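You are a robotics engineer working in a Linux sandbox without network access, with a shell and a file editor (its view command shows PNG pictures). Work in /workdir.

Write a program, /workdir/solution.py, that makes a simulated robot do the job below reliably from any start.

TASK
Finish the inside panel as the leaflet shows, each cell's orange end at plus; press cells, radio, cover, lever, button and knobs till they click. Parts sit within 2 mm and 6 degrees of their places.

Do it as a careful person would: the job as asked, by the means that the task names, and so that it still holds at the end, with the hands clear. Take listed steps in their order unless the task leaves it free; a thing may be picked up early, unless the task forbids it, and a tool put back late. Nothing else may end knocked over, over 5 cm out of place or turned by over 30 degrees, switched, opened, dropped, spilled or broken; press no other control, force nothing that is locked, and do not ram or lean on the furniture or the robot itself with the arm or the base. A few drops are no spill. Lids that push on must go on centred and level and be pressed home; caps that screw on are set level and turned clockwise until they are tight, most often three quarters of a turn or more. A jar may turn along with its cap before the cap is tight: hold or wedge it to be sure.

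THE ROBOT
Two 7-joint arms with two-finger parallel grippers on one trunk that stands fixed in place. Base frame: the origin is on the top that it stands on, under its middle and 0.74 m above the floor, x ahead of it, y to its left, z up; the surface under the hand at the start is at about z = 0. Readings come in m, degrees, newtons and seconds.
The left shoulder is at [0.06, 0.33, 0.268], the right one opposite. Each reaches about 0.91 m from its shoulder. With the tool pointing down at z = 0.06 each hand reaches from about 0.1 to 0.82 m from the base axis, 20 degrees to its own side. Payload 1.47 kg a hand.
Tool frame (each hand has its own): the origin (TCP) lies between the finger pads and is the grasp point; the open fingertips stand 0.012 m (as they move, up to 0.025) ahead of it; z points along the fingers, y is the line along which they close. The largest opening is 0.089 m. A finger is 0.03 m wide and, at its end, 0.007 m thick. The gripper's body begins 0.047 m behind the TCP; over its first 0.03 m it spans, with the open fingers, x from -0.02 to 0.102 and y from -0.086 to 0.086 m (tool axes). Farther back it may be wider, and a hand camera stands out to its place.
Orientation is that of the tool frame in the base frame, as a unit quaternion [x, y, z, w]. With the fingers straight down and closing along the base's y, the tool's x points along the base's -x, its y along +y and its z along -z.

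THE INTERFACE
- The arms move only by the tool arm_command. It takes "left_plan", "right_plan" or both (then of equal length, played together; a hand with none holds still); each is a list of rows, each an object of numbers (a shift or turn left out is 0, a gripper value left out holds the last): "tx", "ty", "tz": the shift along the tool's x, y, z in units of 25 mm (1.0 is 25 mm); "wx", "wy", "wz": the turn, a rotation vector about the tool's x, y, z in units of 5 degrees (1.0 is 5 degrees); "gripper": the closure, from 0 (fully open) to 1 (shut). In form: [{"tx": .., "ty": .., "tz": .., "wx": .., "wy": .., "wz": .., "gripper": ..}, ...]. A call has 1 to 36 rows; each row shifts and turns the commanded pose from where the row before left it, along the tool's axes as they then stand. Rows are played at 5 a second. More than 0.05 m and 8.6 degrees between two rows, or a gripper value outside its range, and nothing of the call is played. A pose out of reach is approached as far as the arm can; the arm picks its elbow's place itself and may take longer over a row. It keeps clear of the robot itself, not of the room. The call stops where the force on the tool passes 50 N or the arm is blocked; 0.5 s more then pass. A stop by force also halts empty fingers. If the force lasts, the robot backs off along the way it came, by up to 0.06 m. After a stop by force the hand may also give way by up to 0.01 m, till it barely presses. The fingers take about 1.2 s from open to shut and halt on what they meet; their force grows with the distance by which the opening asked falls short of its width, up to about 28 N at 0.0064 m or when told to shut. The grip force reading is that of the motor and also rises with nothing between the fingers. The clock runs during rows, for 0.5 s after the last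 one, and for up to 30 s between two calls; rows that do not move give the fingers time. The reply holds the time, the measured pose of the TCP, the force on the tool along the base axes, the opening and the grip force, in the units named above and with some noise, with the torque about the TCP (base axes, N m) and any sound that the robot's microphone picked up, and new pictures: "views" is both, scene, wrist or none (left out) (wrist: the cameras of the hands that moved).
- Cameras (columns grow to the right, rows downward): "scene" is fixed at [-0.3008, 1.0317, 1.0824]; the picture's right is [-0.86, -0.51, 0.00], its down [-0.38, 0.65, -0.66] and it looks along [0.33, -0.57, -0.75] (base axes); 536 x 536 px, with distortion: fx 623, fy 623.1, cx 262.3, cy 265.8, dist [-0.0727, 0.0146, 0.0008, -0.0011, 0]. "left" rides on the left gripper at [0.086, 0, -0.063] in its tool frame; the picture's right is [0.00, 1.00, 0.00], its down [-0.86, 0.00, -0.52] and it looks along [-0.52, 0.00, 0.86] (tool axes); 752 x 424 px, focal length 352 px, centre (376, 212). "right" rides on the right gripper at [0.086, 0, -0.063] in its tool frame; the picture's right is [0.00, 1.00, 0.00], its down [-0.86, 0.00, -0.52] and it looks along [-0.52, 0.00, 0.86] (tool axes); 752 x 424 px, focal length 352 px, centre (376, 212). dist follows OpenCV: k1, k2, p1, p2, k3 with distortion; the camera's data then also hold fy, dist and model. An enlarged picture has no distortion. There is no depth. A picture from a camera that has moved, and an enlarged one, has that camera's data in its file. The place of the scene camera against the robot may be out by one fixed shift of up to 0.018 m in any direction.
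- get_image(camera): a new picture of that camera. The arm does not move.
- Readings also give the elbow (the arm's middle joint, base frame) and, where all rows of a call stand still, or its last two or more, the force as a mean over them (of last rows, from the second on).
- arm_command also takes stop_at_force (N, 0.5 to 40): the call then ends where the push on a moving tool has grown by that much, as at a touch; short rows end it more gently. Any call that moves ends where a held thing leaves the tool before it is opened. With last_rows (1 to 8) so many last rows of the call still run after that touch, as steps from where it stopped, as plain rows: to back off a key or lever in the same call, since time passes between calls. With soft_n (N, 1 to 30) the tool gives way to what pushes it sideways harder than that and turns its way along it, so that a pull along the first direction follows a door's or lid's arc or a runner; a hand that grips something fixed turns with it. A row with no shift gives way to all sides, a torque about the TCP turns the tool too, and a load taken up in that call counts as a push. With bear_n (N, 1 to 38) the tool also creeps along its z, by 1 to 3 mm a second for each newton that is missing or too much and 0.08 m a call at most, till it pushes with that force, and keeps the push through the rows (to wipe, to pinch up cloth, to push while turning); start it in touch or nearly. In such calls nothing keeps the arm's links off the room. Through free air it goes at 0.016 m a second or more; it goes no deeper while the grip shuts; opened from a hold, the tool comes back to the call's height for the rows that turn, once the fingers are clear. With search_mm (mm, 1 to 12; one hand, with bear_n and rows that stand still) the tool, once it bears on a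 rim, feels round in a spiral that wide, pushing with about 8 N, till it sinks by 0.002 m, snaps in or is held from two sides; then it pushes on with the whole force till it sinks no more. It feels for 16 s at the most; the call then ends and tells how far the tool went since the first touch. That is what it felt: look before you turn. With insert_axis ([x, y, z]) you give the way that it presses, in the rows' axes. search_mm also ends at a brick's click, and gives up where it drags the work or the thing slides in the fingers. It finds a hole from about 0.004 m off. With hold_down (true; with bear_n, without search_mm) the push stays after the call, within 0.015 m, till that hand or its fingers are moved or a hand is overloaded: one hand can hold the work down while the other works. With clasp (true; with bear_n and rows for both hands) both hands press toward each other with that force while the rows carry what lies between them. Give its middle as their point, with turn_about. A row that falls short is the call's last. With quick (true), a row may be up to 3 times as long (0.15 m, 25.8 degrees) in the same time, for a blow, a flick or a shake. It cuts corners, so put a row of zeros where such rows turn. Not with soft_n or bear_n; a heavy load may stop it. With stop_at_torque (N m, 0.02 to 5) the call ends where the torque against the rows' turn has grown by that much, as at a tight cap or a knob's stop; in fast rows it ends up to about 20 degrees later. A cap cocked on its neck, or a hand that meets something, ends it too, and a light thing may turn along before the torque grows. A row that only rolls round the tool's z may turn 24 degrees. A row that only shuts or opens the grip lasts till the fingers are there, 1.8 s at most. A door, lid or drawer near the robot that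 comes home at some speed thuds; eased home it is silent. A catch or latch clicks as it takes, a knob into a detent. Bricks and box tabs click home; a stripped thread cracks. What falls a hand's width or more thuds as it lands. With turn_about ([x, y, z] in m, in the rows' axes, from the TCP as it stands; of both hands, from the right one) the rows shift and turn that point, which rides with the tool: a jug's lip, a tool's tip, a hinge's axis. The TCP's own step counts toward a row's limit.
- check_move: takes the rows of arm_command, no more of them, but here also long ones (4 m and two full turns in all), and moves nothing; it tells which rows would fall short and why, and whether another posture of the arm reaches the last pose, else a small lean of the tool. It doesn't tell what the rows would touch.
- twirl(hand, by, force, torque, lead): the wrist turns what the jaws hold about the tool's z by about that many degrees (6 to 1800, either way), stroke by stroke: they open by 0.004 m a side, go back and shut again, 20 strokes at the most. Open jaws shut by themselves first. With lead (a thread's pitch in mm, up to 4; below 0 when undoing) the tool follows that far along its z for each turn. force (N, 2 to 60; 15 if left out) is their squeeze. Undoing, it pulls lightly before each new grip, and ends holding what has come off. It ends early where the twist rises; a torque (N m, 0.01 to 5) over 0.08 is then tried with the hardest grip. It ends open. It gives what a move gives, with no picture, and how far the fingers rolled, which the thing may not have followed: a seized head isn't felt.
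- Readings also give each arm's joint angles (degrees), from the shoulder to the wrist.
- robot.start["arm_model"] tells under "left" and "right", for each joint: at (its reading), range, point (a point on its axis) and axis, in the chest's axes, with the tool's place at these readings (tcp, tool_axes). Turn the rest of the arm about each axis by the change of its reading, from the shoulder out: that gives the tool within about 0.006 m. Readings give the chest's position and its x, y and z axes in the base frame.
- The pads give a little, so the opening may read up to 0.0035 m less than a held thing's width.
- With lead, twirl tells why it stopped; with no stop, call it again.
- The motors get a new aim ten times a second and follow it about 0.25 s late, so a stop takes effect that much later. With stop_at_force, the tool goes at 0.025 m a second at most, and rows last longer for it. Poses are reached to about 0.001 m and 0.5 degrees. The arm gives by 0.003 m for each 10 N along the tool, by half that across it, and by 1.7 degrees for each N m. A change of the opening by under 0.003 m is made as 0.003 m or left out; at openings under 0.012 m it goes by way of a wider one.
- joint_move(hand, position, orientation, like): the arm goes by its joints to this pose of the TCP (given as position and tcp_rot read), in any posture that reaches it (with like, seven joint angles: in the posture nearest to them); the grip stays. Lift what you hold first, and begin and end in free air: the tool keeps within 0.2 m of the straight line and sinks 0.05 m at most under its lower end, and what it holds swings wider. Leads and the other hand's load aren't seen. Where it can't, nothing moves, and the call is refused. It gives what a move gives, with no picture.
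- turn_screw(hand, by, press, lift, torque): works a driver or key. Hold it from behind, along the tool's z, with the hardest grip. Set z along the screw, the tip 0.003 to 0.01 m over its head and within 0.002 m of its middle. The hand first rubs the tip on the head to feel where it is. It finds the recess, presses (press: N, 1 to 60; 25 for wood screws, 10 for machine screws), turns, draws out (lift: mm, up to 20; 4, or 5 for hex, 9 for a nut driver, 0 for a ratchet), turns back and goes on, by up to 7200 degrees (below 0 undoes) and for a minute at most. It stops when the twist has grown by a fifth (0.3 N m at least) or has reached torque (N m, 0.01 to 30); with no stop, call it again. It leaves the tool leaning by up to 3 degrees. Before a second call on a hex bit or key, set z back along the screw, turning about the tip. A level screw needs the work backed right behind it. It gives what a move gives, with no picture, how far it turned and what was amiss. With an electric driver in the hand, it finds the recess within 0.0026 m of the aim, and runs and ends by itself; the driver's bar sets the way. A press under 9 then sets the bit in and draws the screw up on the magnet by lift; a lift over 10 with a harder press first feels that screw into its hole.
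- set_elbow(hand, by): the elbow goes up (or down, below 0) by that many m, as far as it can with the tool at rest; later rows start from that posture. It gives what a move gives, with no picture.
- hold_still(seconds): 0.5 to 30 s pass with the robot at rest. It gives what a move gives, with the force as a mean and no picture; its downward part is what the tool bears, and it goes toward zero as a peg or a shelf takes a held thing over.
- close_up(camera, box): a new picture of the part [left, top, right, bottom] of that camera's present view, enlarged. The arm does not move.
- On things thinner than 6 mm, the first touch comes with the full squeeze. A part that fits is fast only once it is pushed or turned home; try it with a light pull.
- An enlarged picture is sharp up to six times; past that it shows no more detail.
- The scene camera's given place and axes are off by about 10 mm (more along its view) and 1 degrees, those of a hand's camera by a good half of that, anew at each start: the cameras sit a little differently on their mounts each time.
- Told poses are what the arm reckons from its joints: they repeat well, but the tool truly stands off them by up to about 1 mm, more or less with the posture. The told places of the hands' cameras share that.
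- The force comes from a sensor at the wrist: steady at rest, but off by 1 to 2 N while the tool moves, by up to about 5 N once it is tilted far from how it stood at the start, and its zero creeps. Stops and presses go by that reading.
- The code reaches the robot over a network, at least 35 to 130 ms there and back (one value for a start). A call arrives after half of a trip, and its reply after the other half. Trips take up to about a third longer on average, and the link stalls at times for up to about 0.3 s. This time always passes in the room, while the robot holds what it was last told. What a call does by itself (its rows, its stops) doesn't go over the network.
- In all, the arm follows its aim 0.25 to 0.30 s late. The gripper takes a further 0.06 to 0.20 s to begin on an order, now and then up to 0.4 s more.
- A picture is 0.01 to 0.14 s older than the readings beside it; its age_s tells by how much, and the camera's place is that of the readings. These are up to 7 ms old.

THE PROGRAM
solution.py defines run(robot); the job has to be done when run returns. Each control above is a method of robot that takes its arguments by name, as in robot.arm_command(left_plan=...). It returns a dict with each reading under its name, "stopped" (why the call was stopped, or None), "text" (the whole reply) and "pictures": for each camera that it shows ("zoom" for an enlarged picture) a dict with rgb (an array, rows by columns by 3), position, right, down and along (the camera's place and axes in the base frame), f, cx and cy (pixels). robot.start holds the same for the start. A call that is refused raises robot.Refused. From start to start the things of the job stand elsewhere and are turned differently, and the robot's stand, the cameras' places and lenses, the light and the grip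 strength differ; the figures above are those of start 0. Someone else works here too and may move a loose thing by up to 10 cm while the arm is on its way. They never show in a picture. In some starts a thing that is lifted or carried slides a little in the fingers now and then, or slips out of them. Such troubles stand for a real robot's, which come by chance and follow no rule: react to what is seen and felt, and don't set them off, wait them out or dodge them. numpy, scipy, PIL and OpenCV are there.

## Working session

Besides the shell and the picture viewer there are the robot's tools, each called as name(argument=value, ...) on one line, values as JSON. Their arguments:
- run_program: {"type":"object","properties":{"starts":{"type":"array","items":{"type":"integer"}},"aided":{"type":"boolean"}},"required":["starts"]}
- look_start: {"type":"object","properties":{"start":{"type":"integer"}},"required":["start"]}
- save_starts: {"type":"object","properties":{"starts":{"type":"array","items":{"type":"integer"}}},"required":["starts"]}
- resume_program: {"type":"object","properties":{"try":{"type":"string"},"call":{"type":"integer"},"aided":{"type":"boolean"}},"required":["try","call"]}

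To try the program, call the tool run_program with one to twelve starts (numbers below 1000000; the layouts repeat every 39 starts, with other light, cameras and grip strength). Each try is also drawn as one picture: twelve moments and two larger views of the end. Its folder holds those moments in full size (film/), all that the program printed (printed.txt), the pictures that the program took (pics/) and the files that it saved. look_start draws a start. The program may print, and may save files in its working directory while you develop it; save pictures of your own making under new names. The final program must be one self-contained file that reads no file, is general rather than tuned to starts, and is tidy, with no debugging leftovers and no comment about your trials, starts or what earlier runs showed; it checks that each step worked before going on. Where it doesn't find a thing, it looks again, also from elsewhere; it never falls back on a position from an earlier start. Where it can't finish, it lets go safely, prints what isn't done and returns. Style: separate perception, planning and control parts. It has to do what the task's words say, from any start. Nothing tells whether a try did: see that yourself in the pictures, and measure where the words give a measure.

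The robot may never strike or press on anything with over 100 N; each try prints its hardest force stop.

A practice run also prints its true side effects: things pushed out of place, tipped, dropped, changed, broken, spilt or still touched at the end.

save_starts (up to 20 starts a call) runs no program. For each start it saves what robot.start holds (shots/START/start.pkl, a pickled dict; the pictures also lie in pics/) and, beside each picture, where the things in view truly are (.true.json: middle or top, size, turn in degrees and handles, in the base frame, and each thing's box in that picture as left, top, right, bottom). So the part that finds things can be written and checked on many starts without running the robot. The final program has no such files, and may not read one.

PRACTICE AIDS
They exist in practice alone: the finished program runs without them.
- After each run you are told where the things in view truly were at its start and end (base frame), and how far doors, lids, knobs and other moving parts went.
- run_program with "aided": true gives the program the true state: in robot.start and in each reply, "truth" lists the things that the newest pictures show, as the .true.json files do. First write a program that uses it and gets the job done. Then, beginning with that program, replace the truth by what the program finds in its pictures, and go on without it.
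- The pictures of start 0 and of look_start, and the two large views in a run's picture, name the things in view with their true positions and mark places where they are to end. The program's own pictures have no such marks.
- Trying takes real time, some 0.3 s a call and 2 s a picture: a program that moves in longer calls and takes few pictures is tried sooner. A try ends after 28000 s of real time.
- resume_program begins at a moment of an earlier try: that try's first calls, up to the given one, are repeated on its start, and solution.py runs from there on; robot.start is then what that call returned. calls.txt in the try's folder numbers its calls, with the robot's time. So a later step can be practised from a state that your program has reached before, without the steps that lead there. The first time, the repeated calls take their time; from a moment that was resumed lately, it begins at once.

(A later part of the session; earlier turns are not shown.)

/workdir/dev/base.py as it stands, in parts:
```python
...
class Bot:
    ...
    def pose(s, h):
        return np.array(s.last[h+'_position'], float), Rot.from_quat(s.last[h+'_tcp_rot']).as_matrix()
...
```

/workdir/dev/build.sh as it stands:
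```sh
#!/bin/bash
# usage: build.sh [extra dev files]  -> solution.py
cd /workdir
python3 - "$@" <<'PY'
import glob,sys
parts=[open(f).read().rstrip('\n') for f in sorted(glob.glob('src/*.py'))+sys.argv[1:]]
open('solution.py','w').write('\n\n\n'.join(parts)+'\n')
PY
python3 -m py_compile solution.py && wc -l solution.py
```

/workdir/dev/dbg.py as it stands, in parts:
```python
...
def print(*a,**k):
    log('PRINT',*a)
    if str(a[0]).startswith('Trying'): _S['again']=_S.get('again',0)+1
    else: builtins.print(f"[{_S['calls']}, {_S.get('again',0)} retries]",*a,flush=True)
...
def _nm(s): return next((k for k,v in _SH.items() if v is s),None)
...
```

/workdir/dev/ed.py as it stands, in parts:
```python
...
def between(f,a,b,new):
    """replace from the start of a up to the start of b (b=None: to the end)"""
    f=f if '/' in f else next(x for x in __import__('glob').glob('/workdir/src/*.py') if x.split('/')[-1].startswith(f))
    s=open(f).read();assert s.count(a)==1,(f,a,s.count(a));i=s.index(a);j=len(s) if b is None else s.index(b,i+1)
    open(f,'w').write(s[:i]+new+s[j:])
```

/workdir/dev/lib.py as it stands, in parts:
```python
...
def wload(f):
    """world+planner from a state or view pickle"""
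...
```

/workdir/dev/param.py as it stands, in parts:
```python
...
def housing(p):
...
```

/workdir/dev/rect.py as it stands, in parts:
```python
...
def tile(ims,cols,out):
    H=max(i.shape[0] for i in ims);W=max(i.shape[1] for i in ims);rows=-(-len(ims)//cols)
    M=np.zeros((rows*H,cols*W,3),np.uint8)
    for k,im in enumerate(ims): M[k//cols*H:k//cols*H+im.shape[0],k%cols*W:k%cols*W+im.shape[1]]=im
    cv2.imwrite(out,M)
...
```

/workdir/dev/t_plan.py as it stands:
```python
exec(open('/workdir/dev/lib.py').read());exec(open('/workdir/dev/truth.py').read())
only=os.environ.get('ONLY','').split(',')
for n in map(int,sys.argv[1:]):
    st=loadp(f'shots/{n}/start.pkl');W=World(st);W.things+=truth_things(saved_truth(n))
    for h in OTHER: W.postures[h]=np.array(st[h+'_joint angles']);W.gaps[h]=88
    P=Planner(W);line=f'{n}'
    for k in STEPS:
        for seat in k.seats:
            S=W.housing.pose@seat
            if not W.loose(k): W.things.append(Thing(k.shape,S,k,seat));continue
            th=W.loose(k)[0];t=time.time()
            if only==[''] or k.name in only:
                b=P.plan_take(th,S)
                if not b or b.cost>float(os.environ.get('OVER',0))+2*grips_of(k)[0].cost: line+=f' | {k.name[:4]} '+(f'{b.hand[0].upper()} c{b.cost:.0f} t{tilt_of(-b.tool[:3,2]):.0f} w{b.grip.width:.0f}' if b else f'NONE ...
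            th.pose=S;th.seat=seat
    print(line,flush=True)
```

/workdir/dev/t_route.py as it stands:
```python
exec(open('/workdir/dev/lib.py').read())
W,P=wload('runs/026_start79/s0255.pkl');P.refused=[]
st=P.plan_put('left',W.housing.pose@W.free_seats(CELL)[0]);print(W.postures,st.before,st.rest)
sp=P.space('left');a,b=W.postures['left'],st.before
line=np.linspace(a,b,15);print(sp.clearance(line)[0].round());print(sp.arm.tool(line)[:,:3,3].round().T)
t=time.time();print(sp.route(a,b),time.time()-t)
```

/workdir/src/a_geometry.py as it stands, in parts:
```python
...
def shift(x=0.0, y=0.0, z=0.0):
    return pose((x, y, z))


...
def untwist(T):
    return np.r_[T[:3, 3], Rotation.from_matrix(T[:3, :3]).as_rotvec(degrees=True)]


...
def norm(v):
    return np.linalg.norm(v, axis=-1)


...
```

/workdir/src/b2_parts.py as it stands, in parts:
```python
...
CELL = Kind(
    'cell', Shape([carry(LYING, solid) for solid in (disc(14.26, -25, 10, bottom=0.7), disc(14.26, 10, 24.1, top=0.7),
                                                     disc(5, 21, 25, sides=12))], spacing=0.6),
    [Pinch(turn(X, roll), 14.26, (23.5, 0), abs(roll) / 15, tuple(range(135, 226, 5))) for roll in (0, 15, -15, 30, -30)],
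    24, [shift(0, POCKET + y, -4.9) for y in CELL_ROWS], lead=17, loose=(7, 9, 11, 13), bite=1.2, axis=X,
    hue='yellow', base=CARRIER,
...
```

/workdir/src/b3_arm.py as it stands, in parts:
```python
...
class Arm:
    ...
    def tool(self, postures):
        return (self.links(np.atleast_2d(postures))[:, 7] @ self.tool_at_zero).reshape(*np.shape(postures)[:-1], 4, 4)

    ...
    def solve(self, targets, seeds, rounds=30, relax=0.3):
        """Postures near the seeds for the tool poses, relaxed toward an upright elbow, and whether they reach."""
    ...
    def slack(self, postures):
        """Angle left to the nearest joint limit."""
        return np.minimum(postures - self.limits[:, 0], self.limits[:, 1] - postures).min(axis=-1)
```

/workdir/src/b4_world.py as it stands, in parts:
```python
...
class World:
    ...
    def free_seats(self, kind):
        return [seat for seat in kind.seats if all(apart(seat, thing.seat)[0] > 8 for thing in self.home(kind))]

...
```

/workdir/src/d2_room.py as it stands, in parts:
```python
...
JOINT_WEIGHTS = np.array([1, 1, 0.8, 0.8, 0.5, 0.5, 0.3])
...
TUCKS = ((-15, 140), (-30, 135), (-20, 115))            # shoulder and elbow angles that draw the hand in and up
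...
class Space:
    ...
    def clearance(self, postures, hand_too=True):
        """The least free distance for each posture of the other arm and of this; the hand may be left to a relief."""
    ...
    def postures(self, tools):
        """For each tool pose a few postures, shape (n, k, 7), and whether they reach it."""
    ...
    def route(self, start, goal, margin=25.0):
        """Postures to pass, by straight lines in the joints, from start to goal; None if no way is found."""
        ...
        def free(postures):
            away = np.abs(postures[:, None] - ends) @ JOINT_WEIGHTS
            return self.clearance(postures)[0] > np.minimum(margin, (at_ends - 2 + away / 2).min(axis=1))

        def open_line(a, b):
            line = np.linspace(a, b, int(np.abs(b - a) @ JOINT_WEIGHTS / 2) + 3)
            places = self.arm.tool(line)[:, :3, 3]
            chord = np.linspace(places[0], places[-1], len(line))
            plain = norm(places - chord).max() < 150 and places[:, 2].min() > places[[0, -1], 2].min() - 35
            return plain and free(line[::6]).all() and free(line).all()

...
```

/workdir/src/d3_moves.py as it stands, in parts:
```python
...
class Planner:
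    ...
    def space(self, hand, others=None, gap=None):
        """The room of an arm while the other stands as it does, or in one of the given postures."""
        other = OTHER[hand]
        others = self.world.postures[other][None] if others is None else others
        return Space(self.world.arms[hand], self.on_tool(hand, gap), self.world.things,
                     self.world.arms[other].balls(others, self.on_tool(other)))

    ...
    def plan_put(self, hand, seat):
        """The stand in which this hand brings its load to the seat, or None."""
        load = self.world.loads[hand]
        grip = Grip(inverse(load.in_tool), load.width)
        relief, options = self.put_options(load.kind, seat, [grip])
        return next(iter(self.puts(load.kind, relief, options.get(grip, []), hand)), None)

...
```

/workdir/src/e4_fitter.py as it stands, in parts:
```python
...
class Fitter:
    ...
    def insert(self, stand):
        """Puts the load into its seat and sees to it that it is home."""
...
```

```bash
cd /workdir; cat src/e4_fitter.py src/f_job.py; cat dev/dbg.py dev/lg.sh
```

```text
# ======================================================================================
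# Control: taking, passing, inserting and pressing
# ======================================================================================

class Fitter:
    """The work of the hands on one part."""

    def __init__(self, scout):
        self.scout, self.mover, self.rig = scout, scout.mover, scout.rig
        self.planner, self.world = scout.planner, scout.world

    def held(self, hand):
        """The pose of the part in this hand."""
        return self.rig.tool(hand) @ self.world.loads[hand].in_tool

    def look_at_load(self, hand):
        load = self.world.loads[hand]
        view = self.scout.look(hand, carry(self.held(hand), load.kind.shape.corners), 8)
        load.in_tool = find_in_hand(view, view.tool, load)

    def close_on(self, stand):
        """Shuts the fingers and tells whether they hold the faces that they were meant to."""
        self.rig.set_gap(stand.hand, 0, pause=1)
        return abs(self.world.gaps[stand.hand] - stand.grip.width + 0.3) < 1.3

    def feel_for_cradle(self, stand):
        """A cell lies deep between two ribs: the half shut fingertips touch down on them."""
        hand = stand.hand
        self.rig.set_gap(hand, stand.grip.width + 3.5)
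        self.rig.slide(hand, shift(z=-1.2) @ stand.tool, step=0.7, stop_at_force=3.5)
        self.rig.slide(hand, shift(z=0.4) @ self.rig.tool(hand))

    def take(self, thing, stand):
        """Lifts a loose part."""
        self.mover.take_up(stand)
        self.mover.check(stand, stand.tool)
        hand, kind = stand.hand, thing.kind
        seen = confirm(self.scout.look_at_table(hand, thing, 12), thing)
        if seen is not None and norm(carry(seen, kind.shape.corners) - thing.corners).max() > 3.5:
            thing.pose = seen
            raise Setback(f'the {kind.name} lies a little otherwise than it seemed')
        self.world.things.remove(thing)
        if seen is None:
            self.world.lose(kind, thing.pose)
            raise Setback(f'the {kind.name} is not where it was')
        try:
            stand = replace(stand, part=seen)
            target = shift(z=2.0 if kind is CELL else 0.0) @ stand.tool
            self.mover.reach(stand, target @ shift(z=-APPROACH * 0.6))
            self.mover.reach(stand, target, step=4, tolerance=2.2, stop_at_force=6)
            if kind is CELL:
                self.feel_for_cradle(stand)
            if not self.close_on(stand):
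                self.planner.refused.append((hand, stand.tool))
                raise Setback(f'the fingers missed the {kind.name}')
        except Setback:
            self.rig.set_gap(hand, stand.opened)
            self.mover.withdraw(hand, APPROACH)
            self.world.lose(kind, seen)
            raise
        self.world.loads[hand] = Load(kind, inverse(self.rig.tool(hand)) @ seen, self.world.gaps[hand])
        self.rig.slide(hand, shift(z=LIFT) @ self.rig.tool(hand), step=10, pause=1)
        self.look_at_load(hand)

    def exchange(self, giver, taker):
        """Passes a part from one hand to the other."""
        load = self.world.loads[giver.hand]
        self.mover.take_up(giver)
        self.mover.take_up(taker)
        view = self.scout.look(taker.hand, carry(self.held(giver.hand), load.kind.shape.corners), 10)
        tool = self.rig.tool(giver.hand)
        taker = replace(taker, part=tool @ find_in_hand(view, tool, load, slack=2.5))
        try:
            self.mover.reach(taker, taker.tool @ shift(z=-APPROACH * 0.6))
            self.mover.reach(taker, taker.tool, step=4, tolerance=2.2, stop_at_force=4)
            if not self.close_on(taker):
                raise Setback(f'the {taker.hand} hand missed the {load.kind.name}')
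        except Setback:
            self.planner.refused.append((taker.hand, taker.tool))
            self.rig.set_gap(taker.hand, taker.opened)
            self.mover.withdraw(taker.hand, APPROACH, up=0)
            raise
        self.world.loads[giver.hand] = None
        self.world.loads[taker.hand] = Load(load.kind, inverse(self.rig.tool(taker.hand)) @ taker.part,
                                            self.world.gaps[taker.hand])
        try:
            self.rig.set_gap(giver.hand, giver.opened, pause=1)
        finally:
            self.mover.withdraw(giver.hand, APPROACH, up=0)
        self.look_at_load(taker.hand)

    def let_go(self, stand):
        self.world.loads[stand.hand] = None
        self.rig.set_gap(stand.hand, stand.opened, pause=1)
        self.mover.withdraw(stand.hand)

    def set_down(self, hand):
        """Lays the load on the mat, to be taken anew."""
        stand, kind = self.planner.plan_set_down(hand), self.world.loads[hand].kind
        self.mover.take_up(stand)
        self.rig.slide(hand, shift(z=stand.short - 1) @ stand.tool, step=2, stop_at_force=3)
        self.world.things.append(Patch.of(kind, self.held(hand)))
        self.let_go(stand)

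    def aim(self, stand):
        """Looks at the part and at its socket from just above; the stand comes back with the exact seat."""
        hand, load, world = stand.hand, self.world.loads[stand.hand], self.world
        kind, seat = load.kind, inverse(world.housing.pose) @ stand.part
        self.mover.reach(stand, shift(z=kind.lead + 16) @ stand.tool)
        around = np.r_[carry(self.held(hand), kind.shape.corners), carry(stand.part, kind.shape.corners),
                       carry(world.housing.pose, block((-35, 35), (seat[1, 3],), (0,)))]
        views = [self.scout.look(hand), self.scout.look(hand, around, 6)]
        before, load.in_tool = load.in_tool, find_in_hand(views[1], views[1].tool, load)
        if not np.less(apart(before, load.in_tool), (2.5, 5)).all():
            raise Setback(f'the {kind.name} has moved in the fingers')
        for view in views:
            view.blockers += [(kind.shape, view.tool @ load.in_tool), (POCKET_WALLS, world.housing.pose @ SUNKEN)]
        housing, part = find_socket(views, world.housing.pose, seat, next(iter(world.home(kind.base)), None))
        world.place_housing(housing)
        return replace(stand, part=part, grip=Grip(inverse(load.in_tool), load.width))

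    def lower(self, stand):
        """Brings the part into its socket as far as the fingers may; returns its height over the seat."""
        hand, kind = stand.hand, self.world.loads[stand.hand].kind
        clicks = self.rig.clicks

        def height():
            return (self.held(hand) - stand.part)[2, 3]

        def push(force, beyond, step):
            self.rig.slide(hand, shift(z=stand.short - beyond) @ stand.tool, step, stop_at_force=force)

        self.mover.reach(stand, shift(z=kind.lead + 3) @ stand.tool, step=8, tolerance=2)
        push(6, 0 if stand.short else 3, 1.5)
        if height() > max(kind.lead - 2.5, stand.short + 1):
            down = (self.rig.tool(hand)[:3, :3].T @ -Z).tolist()
            self.rig.play(hand, [np.zeros(6)] * 4, bear_n=6, search_mm=3.5, insert_axis=down)
            if height() > kind.lead - 2.5:
                raise Setback(f'the {kind.name} did not find its socket')
            stand = replace(stand, part=shift(*(self.held(hand) - stand.part)[:2, 3]) @ stand.part)
        wants_click = kind.clicks and not stand.short and self.rig.clicks == clicks
        if height() > stand.short + 1 or wants_click:
            push(18, 1 if stand.short else 7, 1.5)
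        if height() > max(stand.short + 2, 0.6 * kind.lead):
            raise Setback(f'the {kind.name} jammed in its socket')
        return height()

    def insert(self, stand):
        """Puts the load into its seat and sees to it that it is home."""
        hand, kind = stand.hand, self.world.loads[stand.hand].kind
        self.mover.take_up(stand)
        clicks = self.rig.clicks
        try:
            stand = self.aim(stand)
            height = self.lower(stand)
        except Setback:
            self.rig.slide(hand, shift(z=kind.lead + HOVER) @ stand.tool, step=6)
            raise
        thing = Thing(kind.shape, stand.part, kind, seat=inverse(self.world.housing.pose) @ stand.part)
        self.world.things.append(thing)
        self.let_go(stand)
        if height > 1.2 or (kind.clicks and self.rig.clicks == clicks):
            self.press(thing, clicks)

    def adopt(self, thing, seat):
        """Presses home a part that has fallen squarely into a seat."""
        thing.seat, thing.pose = seat, self.world.housing.pose @ seat
        self.press(thing, self.rig.clicks)

    def press(self, thing, clicks):
        """Presses a part home with the shut fingertips, ever harder until it clicks."""
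        kind, stand = thing.kind, self.planner.plan_press(thing)
        self.mover.take_up(stand)
        self.mover.reach(stand, shift(z=kind.loose[-1] + 8) @ stand.tool)
        for force, step in ((14, 2), (28, 2), (40, 2), (40, 4)) if kind.clicks else ((8, 2), (22, 2)):
            self.rig.slide(stand.hand, shift(z=-3 - 0.4 * force) @ stand.tool, step, stop_at_force=force)
            height = (self.rig.tool(stand.hand) - stand.tool)[2, 3]
            if (self.rig.clicks > clicks or not kind.clicks) and height < 1.5:
                break
        self.mover.withdraw(stand.hand)
        if abs(height) > 2.2:
            self.world.things.remove(thing)
            self.world.lose(kind, thing.pose)
            raise Setback(f'the {kind.name} is not home')
        if kind.clicks and self.rig.clicks == clicks:
            print(f'The {kind.name} is down on its seat, but no click was heard.')
# ======================================================================================
# The job
# ======================================================================================

class Job:
    MOVES = 30                  # the most that are spent on one part

    def __init__(self, robot):
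        self.world = World(robot.start)
        self.rig, self.planner = Rig(robot, self.world), Planner(self.world)
        self.mover = Mover(self.rig, self.planner)
        self.scout = Scout(self.mover)
        self.fitter = Fitter(self.scout)
        self.adopted = False    # whether the part in work was last pressed where it had fallen
        self.fresh_starts = 4

    def holder(self):
        return next((hand for hand, load in self.world.loads.items() if load), None)

    def get_bearings(self):
        for hand in OTHER:
            tool = self.rig.tool(hand)
            self.rig.slide(hand, shift(z=max(0, 330 - tool[2, 3])) @ tool, step=40)
        for _ in range(3):
            self.scout.survey()
            if self.world.housing and self.world.with_shape(EASEL):
                return
        if not self.world.housing:
            raise GiveUp('the housing is nowhere to be seen')

    def fetch(self, kind, place):
        thing = self.scout.find(kind)
        seat = None if self.adopted else seat_under(kind, thing.pose, self.world)
        self.adopted = seat is not None
        if self.adopted:
            self.fitter.adopt(thing, seat)
        elif stand := self.planner.plan_take(thing, place):
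            self.fitter.take(thing, stand)
        elif self.fresh_starts:
            self.fresh_starts, self.planner.refused = self.fresh_starts - 1, []
            self.scout.survey()
        else:
            raise GiveUp(f'no way was found to take the {kind.name}')

    def advance(self, kind):
        """The next move that brings a part nearer to its seat."""
        hand, place = self.holder(), self.world.housing.pose @ self.world.free_seats(kind)[0]
        if not hand:
            self.fetch(kind, place)
        elif not self.world.loads[hand].sound:
            self.fitter.set_down(hand)
        elif stand := self.planner.plan_put(hand, place):
            self.fitter.insert(stand)
        elif stands := self.planner.plan_exchange(hand, place):
            self.fitter.exchange(*stands)
        else:
            self.fitter.set_down(hand)

    def install(self, kind):
        """Fills one more seat of the kind."""
        before, self.planner.refused, self.adopted = len(self.world.home(kind)), [], False
        for _ in range(self.MOVES):
            try:
                self.advance(kind)
            except Setback as setback:
                print(f'Trying again: {setback}.')
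            if len(self.world.home(kind)) > before:
                return
        raise GiveUp(f'the {kind.name} could not be fitted')

    def finish(self):
        """Leaves the hands empty and clear."""
        for step in (lambda: self.holder() and self.fitter.set_down(self.holder()), self.mover.park) * 2:
            with contextlib.suppress(Setback):
                step()


def run(robot):
    job = Job(robot)
    try:
        job.get_bearings()
        for kind in STEPS:
            while job.world.free_seats(kind):
                job.install(kind)
        print('All parts are fitted.')
    except (GiveUp, Setback) as reason:
        missing = [kind.name for kind in STEPS if job.world.free_seats(kind)]
        print(f'Stopped, as {reason}. Not fitted: {", ".join(missing)}.')
    finally:
        job.finish()
# ---- debugging hooks (dev only) ----
import pickle,time,builtins,traceback,os
np.set_printoptions(precision=1,suppress=True,linewidth=200,legacy='1.25')
_LOG=open('log.txt','w');_S={'n':0,'job':None,'calls':0}
def log(*a):
    j=_S['job'];builtins.print(f"[{_S['calls']} {j.rig.readings.get('clock') if j else 0}]",*a,file=_LOG,flush=True)
def print(*a,**k):
    log('PRINT',*a)
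    if str(a[0]).startswith('Trying'): _S['again']=_S.get('again',0)+1
    else: builtins.print(f"[{_S['calls']}, {_S.get('again',0)} retries]",*a,flush=True)
_SH={k.name:k.shape for k in STEPS}|dict(HOUSING=HOUSING,FIXTURE=FIXTURE,EASEL=EASEL,PARTS_BOARD=PARTS_BOARD,CELL_BOARD=CELL_BOARD,MAST=MAST,ARM_FOOT=ARM_FOOT,POCKET_WALLS=POCKET_WALLS,AHEAD=AHEAD)
_KD={k.name:k for k in STEPS}
def _nm(s): return next((k for k,v in _SH.items() if v is s),None)
def _draw(view,shape,T,im=None,col=(0,255,0)):
    if im is None: im=(255*(view.rgb/255.)**.6).astype(np.uint8)[:,:,::-1].copy()
    i,rim=shape.seen_from(carry(inverse(T),view.eye));P=carry(T,shape.points[i]);P=P[~view.blocked(P)]
    for u in view.project(P).round().astype(int):
        if 0<=u[0]<im.shape[1] and 0<=u[1]<im.shape[0]: im[u[1],u[0]]=col
    return im
def _save(tag,view,items,extra=None):
    im=None
    for (shape,T),c in zip(items,((0,255,0),(0,0,255),(255,0,255))): im=_draw(view,shape,T,im,c)
    if im is None: im=(255*(view.rgb/255.)**.6).astype(np.uint8)[:,:,::-1].copy()
    name=f"v{_S['calls']:04d}_{tag}".replace(' ','_');cv2.imwrite(name+'.jpg',im,[1,92])
    bl=[(_nm(s) or ('finger',float(s.high[1])),T) for s,T in view.blockers]
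    pickle.dump(dict(rgb=cv2.imencode('.png',view.rgb)[1],tool=view.tool,pose=view.pose,focal=view.focal,centre=view.centre,blockers=bl,foreign=None if view.foreign is None else cv2.imencode('.png',np.nan_to_num(view.foreign*200,nan=255).astype(np.uint8))[1],taken=None if view.taken is None else cv2.imencode('.png',view.taken.astype(np.uint8))[1],items=[(_nm(s),T) for s,T in items],state=_state(),extra=extra),open(name+'.pkl','wb'))
def _state():
    j=_S['job'];W=j.world
    return dict(things=[('patch',t.pose,t.size,t.hues,t.looks,t.shape.high-t.shape.low,t.suspect and t.suspect.name,t.stray) if isinstance(t,Patch) else (_nm(t.shape),t.pose,t.seat,t.leaning) for t in W.things],table=W.table,
        loads={h:l and (l.kind.name,l.in_tool,l.width,l.sound) for h,l in W.loads.items()},mounts=j.rig.mounts,ms=j.scout.mount_support,postures=dict(W.postures),gaps=dict(W.gaps),surveys=j.scout.surveys,refused=j.planner.refused)
def _restore(W,s):
    W.things=[]
    for t in s['things']:
        if t[0]=='patch': p=Patch(t[1],t[5][:2],t[3]);p.looks=t[4];p.suspect,p.stray=(_KD.get(t[6]),t[7]) if len(t)>7 else (None,False);W.things.append(p)
        else: W.things.append(Thing(_SH[t[0]],t[1],_KD.get(t[0]),t[2],t[3]))
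    W.table=s['table'];W.loads={h:l and Load(_KD[l[0]],*l[1:]) for h,l in s['loads'].items()}
def _wrap(owner,name,after=None,before=None):
    f=getattr(owner,name) if owner else globals()[name]
    def g(*a,**k):
        if before: before(*a,**k)
        t=time.process_time();r=f(*a,**k)
        if after: after(r,time.process_time()-t,*a,**k)
        return r
    setattr(owner,name,g) if owner else globals().__setitem__(name,g)
_note=Rig.note
def _n(s,reply):
    _note(s,reply)
    if _S['job']: _S['calls']+=1
Rig.note=_n
_call=Rig.call
def _c(s,control,aims=(),**a):
    try: r=_call(s,control,aims,**a)
    except Setback as e: log('  !!',control,e);raise
    if control in('get_image','close_up'): return r
    h=a.get('hand') or ('left' if 'left_plan' in a else 'right');rows=a.get(h+'_plan',[])
    what=control if control!='arm_command' else (f"grip {rows[0]['gripper']:.2f}" if 'gripper' in rows[0] else f"rows{len(rows)} "+' '.join(f'{k}={v}' for k,v in a.items() if not k.endswith('plan') and k!='insert_axis'))
    log('   ',h[0],what,'p',s.tool(h)[:3,3],'e',s.tool(h)[:3,3]-s.aims[h][:3,3],'gap',round(s.world.gaps[h],1),'F',s.force(h),(r['stopped'] or '')[:(90 if 'stop_at_force' not in a else 18)],r.get('heard') or '',(r['stopped'] or '')[90:300] if 'search_mm' in a or 'stop_at_force' not in a else '')
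    return r
Rig.call=_c
def _cs(r,t,*a):
    _S['calls']+=CHECKS_COUNT
    if not r: log('  cannot slide')
CHECKS_COUNT=1
_wrap(Rig,'can_slide',_cs)
def _st(st): return None if st is None else f"{st.hand} cost {st.cost:.1f} tilt {tilt_of(-st.tool[:3,2]):.0f} w {st.grip.width:.1f} open {st.opened:.0f} short {st.short} grip {untwist(st.grip.tool)}"
for _name in('plan_take','plan_put','plan_set_down','plan_press','plan_look'):
    _wrap(Planner,_name,lambda r,t,*a,_name=_name,**k:log(' ',_name,f'{t:.0f}s',_st(r)))
_wrap(Planner,'plan_exchange',lambda r,t,*a:log('  plan_exchange',f'{t:.0f}s',r and (_st(r[0]),_st(r[1]),r[0].part[:3,3])))
_wrap(None,'find_mount',lambda r,t,*a:log('  mount',untwist(inverse(CAMERA)@r[0]),round(r[1],2)))
_wrap(Scout,'survey',lambda r,t,s,*a,**k:(log('SURVEY',f'{t:.0f}s',[(_nm(x.shape),x.pose[:2,3].round().tolist()) for x in s.world.furniture[3:]],[(p.pose[:2,3].round().tolist(),p.size.round().tolist()) for p in s.world.patches])))
def _rec(r,t,view,patch,kinds,furn):
    log('  recognise',f'{t:.0f}s',patch.pose[:2,3],patch.size,[k.name for k in kinds],'->',r and (r.kind.name,round(r.quality,2),r.leaning,carry(r.pose,r.kind.shape.middle),round(float(tilt_of(r.pose[:3,2]))),r.kind.badge and round(float(badge_evidence(view,r.kind,r.pose)),1)))
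    _save('rec_'+(r.kind.name if r else 'none'),view,[(r.kind.shape,r.pose)] if r else [],dict(patch=(patch.pose,patch.size,patch.hues),kinds=[k.name for k in kinds]))
_wrap(None,'recognise',_rec)
def _sea(r,t,views,patch,kind,world):
    log('  search',f'{t:.0f}s',patch.pose[:3,3],patch.size,kind.name,'->',r and (round(r.quality,2),carry(r.pose,r.kind.shape.middle),round(float(tilt_of(r.pose[:3,2]))),kind.badge and [round(float(badge_evidence(v,kind,r.pose)),1) for v in views]))
    for k,v in enumerate(views): _save(f'sea{k}_'+kind.name,v,[(kind.shape,r.pose)] if r else [],dict(patch=(patch.pose,patch.size,patch.hues,patch.stray,len(patch.looks)),kind=kind.name))
_wrap(None,'search',_sea)
_wrap(Scout,'look_round',lambda r,t,s,h,p:log('  look round',p in s.world.things,[(q.pose[:2,3].round().tolist(),q.size.round().tolist()) for q in s.world.patches if q.stray]))
def _conf(r,t,view,thing):
    m=match(view,thing.kind,thing.pose if r is None else r,(.1,)*6,.3)
    log('  confirm',thing.kind.name,None if r is None else untwist(inverse(shift(*thing.middle))@r@inverse(thing.pose)@shift(*thing.middle)),round(m.quality,2),r is not None and carry(r,thing.shape.middle));_save('pre_'+thing.kind.name,view,[(thing.shape,thing.pose if r is None else r)],dict(pose=thing.pose,leaning=thing.leaning))
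_wrap(None,'confirm',_conf)
def _inh(r,t,view,tool,load,slack=1):
    f=fit_shape([(view,load.kind.shape)],tool@r,(.05,)*6,reach=.3);c=shift(z=20)
    log('  in hand',load.kind.name,untwist(inverse(c)@r@inverse(load.in_tool)@c),'sup',round(f.support,2),round(f.outline,2));_save('in_'+load.kind.name,view,[(load.kind.shape,tool@r)],dict(tool=tool,in_tool=load.in_tool,width=load.width,slack=slack))
_wrap(None,'find_in_hand',_inh)
def _sock(r,t,views,housing,seat,base=None):
    f=[round(fit_shape([(v,HOUSING)],r[0],(.02,)*6,reach=.3).support,2) for v in views]
    log('  socket housing moved',untwist(inverse(housing@seat)@r[0]@seat),'sup',f,'base',untwist(inverse(r[0]@seat)@r[1]),'at',r[1][:3,3])
    for k,v in enumerate(views): _save(f'sock{k}',v,[(HOUSING,r[0])],dict(housing=housing,seat=seat))
_wrap(None,'find_socket',_sock)
_wrap(Fitter,'lower',lambda r,t,*a:log('  lowered to',round(r,2)))
_wrap(Fitter,'press',lambda r,t,s,thing,c:log('  pressed; clicks',s.rig.clicks-c))
def _adv(s,kind):
    log('ADVANCE',kind.name);pickle.dump(_state(),open(f"s{_S['calls']:04d}.pkl",'wb'))
_wrap(Job,'advance',before=_adv)
_init=Job.__init__
def _i(s,robot):
    if RESUME and 'arm_model' not in robot.start: robot.start.update({k:v for k,v in pickle.load(open('/workdir/shots/0/start.pkl','rb')).items() if k not in robot.start})
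    _init(s,robot);_S['job']=s
Job.__init__=_i
RESUME=None
if os.path.exists('/workdir/dev/resume.txt'):
    RESUME=open('/workdir/dev/resume.txt').read().strip() or None
if RESUME:
    def _gb(s):
        st=pickle.load(open(RESUME,'rb'));_restore(s.world,st);s.rig.mounts=st['mounts'];s.scout.mount_support=st['ms'];s.scout.surveys=st['surveys'];_S['calls']=int(RESUME[-8:-4])
    Job.get_bearings=_gb
_run=run
def run(robot):
    t=time.time()
    try: _run(robot)
    except BaseException: log(traceback.format_exc());raise
    finally: print('end clock',_S['job'].rig.readings.get('clock'),'cpu',round(time.process_time()),'wall',round(time.time()-t))
#!/bin/bash
# usage: lg.sh rundir [from call] [to call] [all]  -> condensed log
awk -v a=${2:-0} -v b=${3:-99999} -v all=${4:-0} '{n=substr($1,2)+0; if(n>=a&&n<=b){ if(all|| $0 !~ /\]     [lr] / || $0 ~ /stopped|snap|thud/) print substr($0,1,210)}}' /workdir/runs/$1/log.txt | uniq | awk '!(seen[$0]++>1)'
```

```bash
cd /workdir; cat dev/lib.py; export OMP_NUM_THREADS=1; dev/build.sh; time python3 dev/t_route.py
```

```text
import pickle,glob,sys,os,time
for _f in sorted(glob.glob('/workdir/src/*.py')): exec(compile(open(_f).read(),_f,'exec'))
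np.set_printoptions(precision=2,suppress=True,linewidth=170)
def loadp(f): return pickle.load(open(f,'rb'))
def draw(view,shape,T,im=None,col=(0,255,0),sc=1,gamma=.7):
    if im is None:
        im=(255*(view.rgb/255.)**gamma).astype(np.uint8)[:,:,::-1].copy()
        if sc!=1: im=cv2.resize(im,None,fx=sc,fy=sc,interpolation=cv2.INTER_CUBIC)
    i,rim=shape.seen_from(carry(inverse(T),view.eye));P=carry(T,shape.points[i]);P=P[~view.blocked(P)]
    for u in (view.project(P)+.5)*sc-.5:
        u=np.round(u).astype(int)
        if 0<=u[0]<im.shape[1] and 0<=u[1]<im.shape[0]: im[u[1],u[0]]=col
    return im
def tile(ims,cols,out='/workdir/dev/m1.png'):
    H=max(i.shape[0] for i in ims);W=max(i.shape[1] for i in ims);rows=-(-len(ims)//cols)
    M=np.zeros((rows*H,cols*W,3),np.uint8)
    for k,im in enumerate(ims): M[k//cols*H:k//cols*H+im.shape[0],k%cols*W:k%cols*W+im.shape[1]]=im
    cv2.imwrite(out,M)
def label(im,t): cv2.putText(im,str(t),(3,14),0,.45,(0,255,255),1);return im
def vload(f):
    d=loadp(f if f.endswith('pkl') else glob.glob(f+'*.pkl')[0]);v=View.__new__(View)
    v.tool,v.pose,v.focal,v.centre,v.rgb=d['tool'],d['pose'],d['focal'],d['centre'],d['rgb'];v.size=np.array(v.rgb.shape[1::-1])
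    v.hand=d['hand'];v.readings=d['readings']
    v.blockers=[(finger_shape(round(1000*d['readings'][v.hand+'_finger_gap'])),v.tool)];return v
def refine(fn,p,V,Ts,fixed=(),rounds=4,spread=(1,1,1,.25,.25,.25),first=2.5):
    p=dict(p);S=fn(p);keys=[k for k in p if k not in fixed]
    def merit(S,sg):
        tot=0;n=0
        for v,T in zip(V,Ts):
            e=edge_evidence(v,S,T,T,1.2,900)
            if e: tot+=(e[2]*np.exp(-.5*(e[1]/np.hypot(sg,.5*e[3])[:,None])**2)).max(1).mean();n+=1
        return tot/n
    for r in range(rounds):
        Ts=[fit_shape([(v,S)],T,spread,frame=T@shift(*S.middle),reach=first if r==0 else .8).pose for v,T in zip(V,Ts)]
        for k in keys:
            st=[.5,.25,.12,.06][r];sg=[.25,.15,.1,.08][r]
            c=[p[k]+d*st for d in((0,-1,1,-2,2)+((-3,3,-4,4,-6,6) if r==0 else ())) if p[k]+d*st>0 or p[k]<=0]
            m=[merit(fn({**p,k:x}),sg) for x in c];m[0]+=.0015
            p[k]=c[int(np.argmax(m))]
        S=fn(p)
    print({k:round(v,2) for k,v in p.items()},round(merit(S,.1),2));print('   ',[untwist(T).round(1).tolist() for T in Ts])
    return [draw(v,S,T,gamma=.55) for v,T in zip(V,Ts)]
def sload(n):
    d=loadp(glob.glob(f'/workdir/runs/*_start{n}/survey.pkl')[-1])
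    for r in d['recs']+d['cal']:
        for p in [r['pic']]+[z['pic'] for z in r.get('zooms',[])]: p['rgb']=cv2.imdecode(p['rgb'],1)
    return d
SURVEYS=[39,43,45,47,48,50,52,57,61,64,69,70,73,76]
def survey(n):
    d=sload(n);M=loadp('/workdir/dev/mounts.pkl')[n];W=World(d['start']);views=[];T={}
    for r in d['recs']:
        v=View(r['pic'],r['tcp'],M[r['hand']]);v.hand=r['hand'];v.gap=r['gap'];v.postures=r['postures'];views.append(v);v.blockers=[(finger_shape(round(r['gap'])),v.tool)]
        v.zooms=[]
        for z in r['zooms']:
            w=View(z['pic'],r['tcp'],M[r['hand']]);w.name=z['name'];w.middle=z['middle'];w.blockers=[(finger_shape(round(r['gap'])),w.tool)];v.zooms.append(w)
        for t in r['truth']: T[t['name'],tuple(np.round(t.get('centre',[0])[:2],2))]=t
    return W,views,list(T.values())
def _dbg():
    s=open('/workdir/dev/dbg.py').read();g=globals()
    exec(s[s.index('_SH='):s.index('def _draw')],g);exec(s[s.index('def _restore'):s.index('def _wrap')],g)
def wload(f):
    """world+planner from a state or view pickle"""
    _dbg();d=loadp(glob.glob(f)[0]);s=d.get('state',d);W=World(loadp('/workdir/shots/0/start.pkl'));_restore(W,s);W.postures=s['postures'];W.gaps=s['gaps'];P=Planner(W);P.refused=s['refused']
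    if 'rgb' not in d: return W,P
    v=View.__new__(View);v.tool,v.pose,v.focal,v.centre,v.rgb=d['tool'],d['pose'],d['focal'],d['centre'],cv2.imdecode(d['rgb'],1);v.size=np.array(v.rgb.shape[1::-1])
    v.blockers=[(_SH[n] if isinstance(n,str) else finger_shape(round(2*(n[1]-18))),T) for n,T in d['blockers']]
    if d.get('foreign') is not None:
        v.foreign=cv2.imdecode(d['foreign'],0).astype(np.float32);v.foreign=np.where(v.foreign==255,np.nan,v.foreign/200).astype(np.float32);v.taken=cv2.imdecode(d['taken'],0).astype(np.float32)
    return W,P,v,d
2451 solution.py
{'left': array([-18.8,   9.3,   0.7, 131.7,  -0.5,  39.5, -35.6]), 'right': array([-81.8,  -7.9,  -2.9, 107.9,  -0.5,  64.3,   0.4])} [  68.07   26.1     0.01  104.37   -0.38   49.49 -111.57] [-85.  -8.   0. 108.   0.  64.   0.]
[ 44.  45.  47.  34. -27. -37. -50. -51. -32.  -7.  23.  30.  32.  17.  17.]
[[ 486.  507.  524.  535.  540.  540.  534.  521.  503.  478.  447.  411.  369.  322.  271.]
 [ 470.  425.  378.  328.  276.  223.  169.  116.   63.   13.  -36.  -81. -123. -160. -192.]
 [  84.   85.   87.   88.   89.   91.   92.   93.   94.   95.   96.   96.   97.   97.   98.]]
None 3.441164016723633
real	0m4.350s
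user	0m4.193s
sys	0m0.156s
```

```bash
cd /workdir; export OMP_NUM_THREADS=1; cat > dev/t_route2.py <<'E'
exec(open('/workdir/dev/lib.py').read())
W,P=wload('runs/026_start79/s0255.pkl');P.refused=[]
st=P.plan_put('left',W.housing.pose@W.free_seats(CELL)[0])
sp=P.space('left');a,b=W.postures['left'],st.before
for t in W.furniture: print(_nm(t.shape),untwist(t.pose))
tucked = np.array([(swing, shoulder, 0, elbow, 0, 180 - shoulder - elbow, roll) for shoulder, elbow in TUCKS for swing, *_, roll in np.linspace(a, b, 5)])
print(sp.clearance(tucked).round());print(sp.arm.tool(tucked)[:,:3,3].round().T)
def info(a,b):
    line=np.linspace(a,b,15);pl=sp.arm.tool(line)[:,:3,3];ch=np.linspace(pl[0],pl[-1],15)
    print(sp.clearance(line)[0].round(),norm(pl-ch).max().round(),(pl[:,2].min()-pl[[0,-1],2].min()).round())
for k in (0,5,10): info(a,tucked[k]);info(tucked[k],tucked[k+2]);info(tucked[k+2],tucked[k+4]);info(tucked[k+4],b)
E
python3 dev/t_route2.py
```

```text
MAST [0. 0. 0. 0. 0. 0.]
ARM_FOOT [ 59.77 330.02   0.     0.     0.     0.  ]
ARM_FOOT [  60.03 -329.98    0.      0.      0.      0.  ]
EASEL [560.12 -20.52   0.     0.     0.     2.73]
FIXTURE [270.71 -49.78  35.    -0.    -0.    -0.07]
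HOUSING [270.71 -49.78  35.    -0.    -0.    -0.07]
PARTS_BOARD [270.29 266.87  -0.     0.    -0.    -0.41]
CELL_BOARD [ 257.86 -359.98   -0.     -0.     -0.     -4.67]
[[ 89.  74.  96. 108.  94.  60.  60.  60.  78. 100.  79.  80.  86.  96. 119.]]
[[416. 435. 402. 319. 200. 368. 385. 356. 285. 182. 413. 432. 399. 317. 199.]
 [451. 311. 173.  58. -19. 435. 314. 194.  94.  28. 450. 311. 175.  60. -16.]
 [185. 185. 185. 185. 185. 287. 287. 287. 287. 287. 362. 362. 362. 362. 362.]]
[44. 52. 57. 54. 50. 52. 60. 67. 74. 81. 88. 95. 95. 92. 89.] 6.0 0.0
[89. 92. 95. 97. 96. 70. 66. 74. 75. 67. 71. 76. 82. 89. 96.] 27.0 -0.0
[ 96.  99.  99. 100. 102. 104. 106. 108. 100. 100. 100. 100. 100. 100.  94.] 27.0 0.0
[94. 99. 96. 94. 90. 86. 80. 74. 68. 60. 52. 43. 38. 28. 17.] 19.0 0.0
[ 44.  61.  57.  62.  79.  95. 103.  97.  92.  87.  82.  77.  71.  65.  60.] 20.0 0.0
[60. 60. 60. 60. 60. 60. 60. 60. 60. 60. 60. 60. 60. 60. 60.] 23.0 0.0
[ 60.  61.  63.  66.  69.  72.  76.  78.  78.  81.  86.  91.  96. 101. 100.] 23.0 0.0
[100.  99. 104. 115. 117. 115. 107.  97.  88.  80.  70.  59.  52.  39.  17.] 35.0 0.0
[ 44.  63.  65.  72.  92. 112. 111. 107. 103.  99.  95.  91.  87.  83.  79.] 28.0 0.0
[79. 82. 82. 81. 81. 80. 80. 80. 80. 81. 82. 82. 84. 85. 86.] 26.0 0.0
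[ 86.  88.  89.  91.  93.  93.  93.  96.  99. 102. 105. 108. 112. 115. 119.] 26.0 0.0
[119. 123. 122. 108.  97.  88.  81.  75.  66.  58.  52.  46.  43.  41.  17.] 30.0 0.0
```

```bash
cd /workdir; export OMP_NUM_THREADS=1; cat > /tmp/e.py <<'E'
exec(open('/workdir/dev/ed.py').read())
between('d2',"        if open_line(start, goal):\n","\n\ndef ball_gap",'''        if open_line(start, goal):
            return [goal]
        raised, _ = self.arm.solve(np.array([shift(z=z) @ tool for z in (50, 120, 220) for tool in self.arm.tool(ends)]),
                                   np.tile(ends, (3, 1)), relax=0)
        tucked = [(swing, shoulder, 0, elbow, 0, 180 - shoulder - elbow, roll) for shoulder, elbow in TUCKS
                  for swing, *_, roll in np.linspace(start, goal, 5)]
        usual = np.r_[raised, (raised[::2] + raised[1::2]) / 2, tucked]
        random = np.random.default_rng(0)
        shares = np.clip(random.uniform(-0.3, 1.3, (400, 1)), 0, 1)
        scatter = random.uniform(0, 1, (400, 1)) ** 2 * random.normal((0, -25, 0, -15, 0, 15, 0), 30, (400, 7))
        for nodes in (usual, np.r_[usual, start + shares * (goal - start) + scatter]):
            usable = free(nodes) & (self.arm.slack(nodes) > 4) & (nodes[:, 5] > min(15, *ends[:, 5]) - 1)
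            if way := shortest_way(np.r_[ends, nodes[usable]], open_line):
                return way
        return self.route(start, goal, margin / 2) if margin > 15 else None


def shortest_way(nodes, open_line):
    """The postures to pass from the first node to the second; only the lines that seem to be of use are tested."""
    lengths, checked = norm((nodes[:, None] - nodes) * JOINT_WEIGHTS) ** 1.1 + 25, set()
    for _ in range(400):
        before = dijkstra(lengths, indices=0, return_predecessors=True)[1]
        path = [1]
        while path[0] > 0:
            path.insert(0, before[path[0]])
        if path[0] < 0:
            break
        for a, b in zip(path, path[1:]):
            if (a, b) not in checked and not open_line(nodes[a], nodes[b]):
                lengths[a, b] = lengths[b, a] = 0
                lengths[:, [a, b]] *= 1.05
                break
            checked.add((a, b))
        else:
            return list(nodes[path[1:]])
    return None
''')
E
cat dev/ed.py; python3 /tmp/e.py; sed -n '/def route/,$p' src/d2_room.py | tail -32; python3 dev/t_route.py
```

```text
def sub(f,a,b,n=1):
    f=f if '/' in f else next(x for x in __import__('glob').glob('/workdir/src/*.py') if x.split('/')[-1].startswith(f))
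    s=open(f).read()
    assert s.count(a)>=1,(f,a)
    if n==1: assert s.count(a)==1,(f,a,s.count(a))
    open(f,'w').write(s.replace(a,b))
def between(f,a,b,new):
    """replace from the start of a up to the start of b (b=None: to the end)"""
    f=f if '/' in f else next(x for x in __import__('glob').glob('/workdir/src/*.py') if x.split('/')[-1].startswith(f))
    s=open(f).read();assert s.count(a)==1,(f,a,s.count(a));i=s.index(a);j=len(s) if b is None else s.index(b,i+1)
    open(f,'w').write(s[:i]+new+s[j:])
            usable = free(nodes) & (self.arm.slack(nodes) > 4) & (nodes[:, 5] > min(15, *ends[:, 5]) - 1)
            if way := shortest_way(np.r_[ends, nodes[usable]], open_line):
                return way
        return self.route(start, goal, margin / 2) if margin > 15 else None


def shortest_way(nodes, open_line):
    """The postures to pass from the first node to the second; only the lines that seem to be of use are tested."""
    lengths, checked = norm((nodes[:, None] - nodes) * JOINT_WEIGHTS) ** 1.1 + 25, set()
    for _ in range(400):
        before = dijkstra(lengths, indices=0, return_predecessors=True)[1]
        path = [1]
        while path[0] > 0:
            path.insert(0, before[path[0]])
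        if path[0] < 0:
            break
        for a, b in zip(path, path[1:]):
            if (a, b) not in checked and not open_line(nodes[a], nodes[b]):
                lengths[a, b] = lengths[b, a] = 0
                lengths[:, [a, b]] *= 1.05
                break
            checked.add((a, b))
        else:
            return list(nodes[path[1:]])
    return None


def ball_gap(centres, radii, others, other_radii):
    """The least distance between two sets of balls, for each of n pairs of sets."""
    squares = ((centres ** 2).sum(axis=2)[..., None] + (others ** 2).sum(axis=2)[:, None]
               - 2 * centres @ others.transpose(0, 2, 1))
    return (np.sqrt(np.maximum(squares, 0)) - radii[:, None] - other_radii).min(axis=(1, 2))
{'left': array([-18.8,   9.3,   0.7, 131.7,  -0.5,  39.5, -35.6]), 'right': array([-81.8,  -7.9,  -2.9, 107.9,  -0.5,  64.3,   0.4])} [  68.07   26.1     0.01  104.37   -0.38   49.49 -111.57] [-85.  -8.   0. 108.   0.  64.   0.]
[ 44.  45.  47.  34. -27. -37. -50. -51. -32.  -7.  23.  30.  32.  17.  17.]
[[ 486.  507.  524.  535.  540.  540.  534.  521.  503.  478.  447.  411.  369.  322.  271.]
 [ 470.  425.  378.  328.  276.  223.  169.  116.   63.   13.  -36.  -81. -123. -160. -192.]
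 [  84.   85.   87.   88.   89.   91.   92.   93.   94.   95.   96.   96.   97.   97.   98.]]
[array([  2.92, -15.  ,   0.  , 140.  ,   0.  ,  55.  , -54.59]), array([  68.07,   26.1 ,    0.01,  104.37,   -0.38,   49.49, -111.57])] 0.08788824081420898
```

```bash
cd /workdir; export OMP_NUM_THREADS=1; (time ONLY=button OVER=-99 python3 dev/t_plan.py 0 7 35 24) 2>&1 | grep -v '^$' | head -6 & (ONLY=lever OVER=-99 python3 dev/t_plan.py 30) ; wait; cat dev/truth.py
```

```text
30 | leve L c34 t10 w35 [ 48 217]
0 | butt NONE [ 25 247]
7 | butt L c23 t0 w21 [101 466]
35 | butt L c21 t0 w21 [191 303]
24 | butt R c19 t15 w21 [158 253]
real	1m18.569s
user	1m17.508s
TRUTH_KINDS={'radio module':RADIO,'cell carrier':CARRIER,'alkaline cell':CELL,'cell cover':COVER,'return spring cassette':CASSETTE,'lever spindle':SPINDLE,'paddle lever':LEVER,'lever button':BUTTON,'privacy turn knob':RED_KNOB,'thumb turn knob':BLACK_KNOB}
def truth_things(items):
    """rough Things from truth records (dev only)"""
    out=[]
    for t in items:
        if 'centre' not in t or 'yaw' not in t: continue
        c=np.array(t['centre'])*1000;R=turn(Z,t['yaw']+90);n=t['name'];tilt=t.get('tilt',0)
        if n=='inside panel housing':
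            T=shift(c[0],c[1],HOUSING_TOP)@R;out+=[Thing(HOUSING,T),Thing(FIXTURE,T)]
        elif n=='inside panel leaflet': out.append(Thing(EASEL,shift(c[0],c[1],0)@R))
        elif n=='lever parts board': out.append(Thing(PARTS_BOARD,shift(c[0],c[1],0)@R))
        elif n=='cell board': out.append(Thing(CELL_BOARD,shift(c[0],c[1],0)@R))
        elif n in TRUTH_KINDS:
            k=TRUTH_KINDS[n]
            if k is RADIO: R=R@turn(X,-tilt)
            elif k is not CELL: R=R@turn(X,tilt)
            T=shift(*c)@R@shift(*-k.shape.middle)
            low=carry(T,k.shape.corners)[:,2].min()
            foot=t['foot_top_z'][0]*1000
            if tilt and k is not CELL: T=shift(z=(5 if 3<foot<8 and k is not LEVER else 0)-low)@T
            out.append(Thing(k.shape,T,k))
    return out
def saved_truth(n):
    import json
    T={}
    for f in sorted(glob.glob(f'/workdir/shots/{n}/pics/*.true.json')):
        for t in json.load(open(f))['things']: T[t['name'],tuple(np.round(t.get('centre',[0])[:2],2))]=t
    return list(T.values())
```

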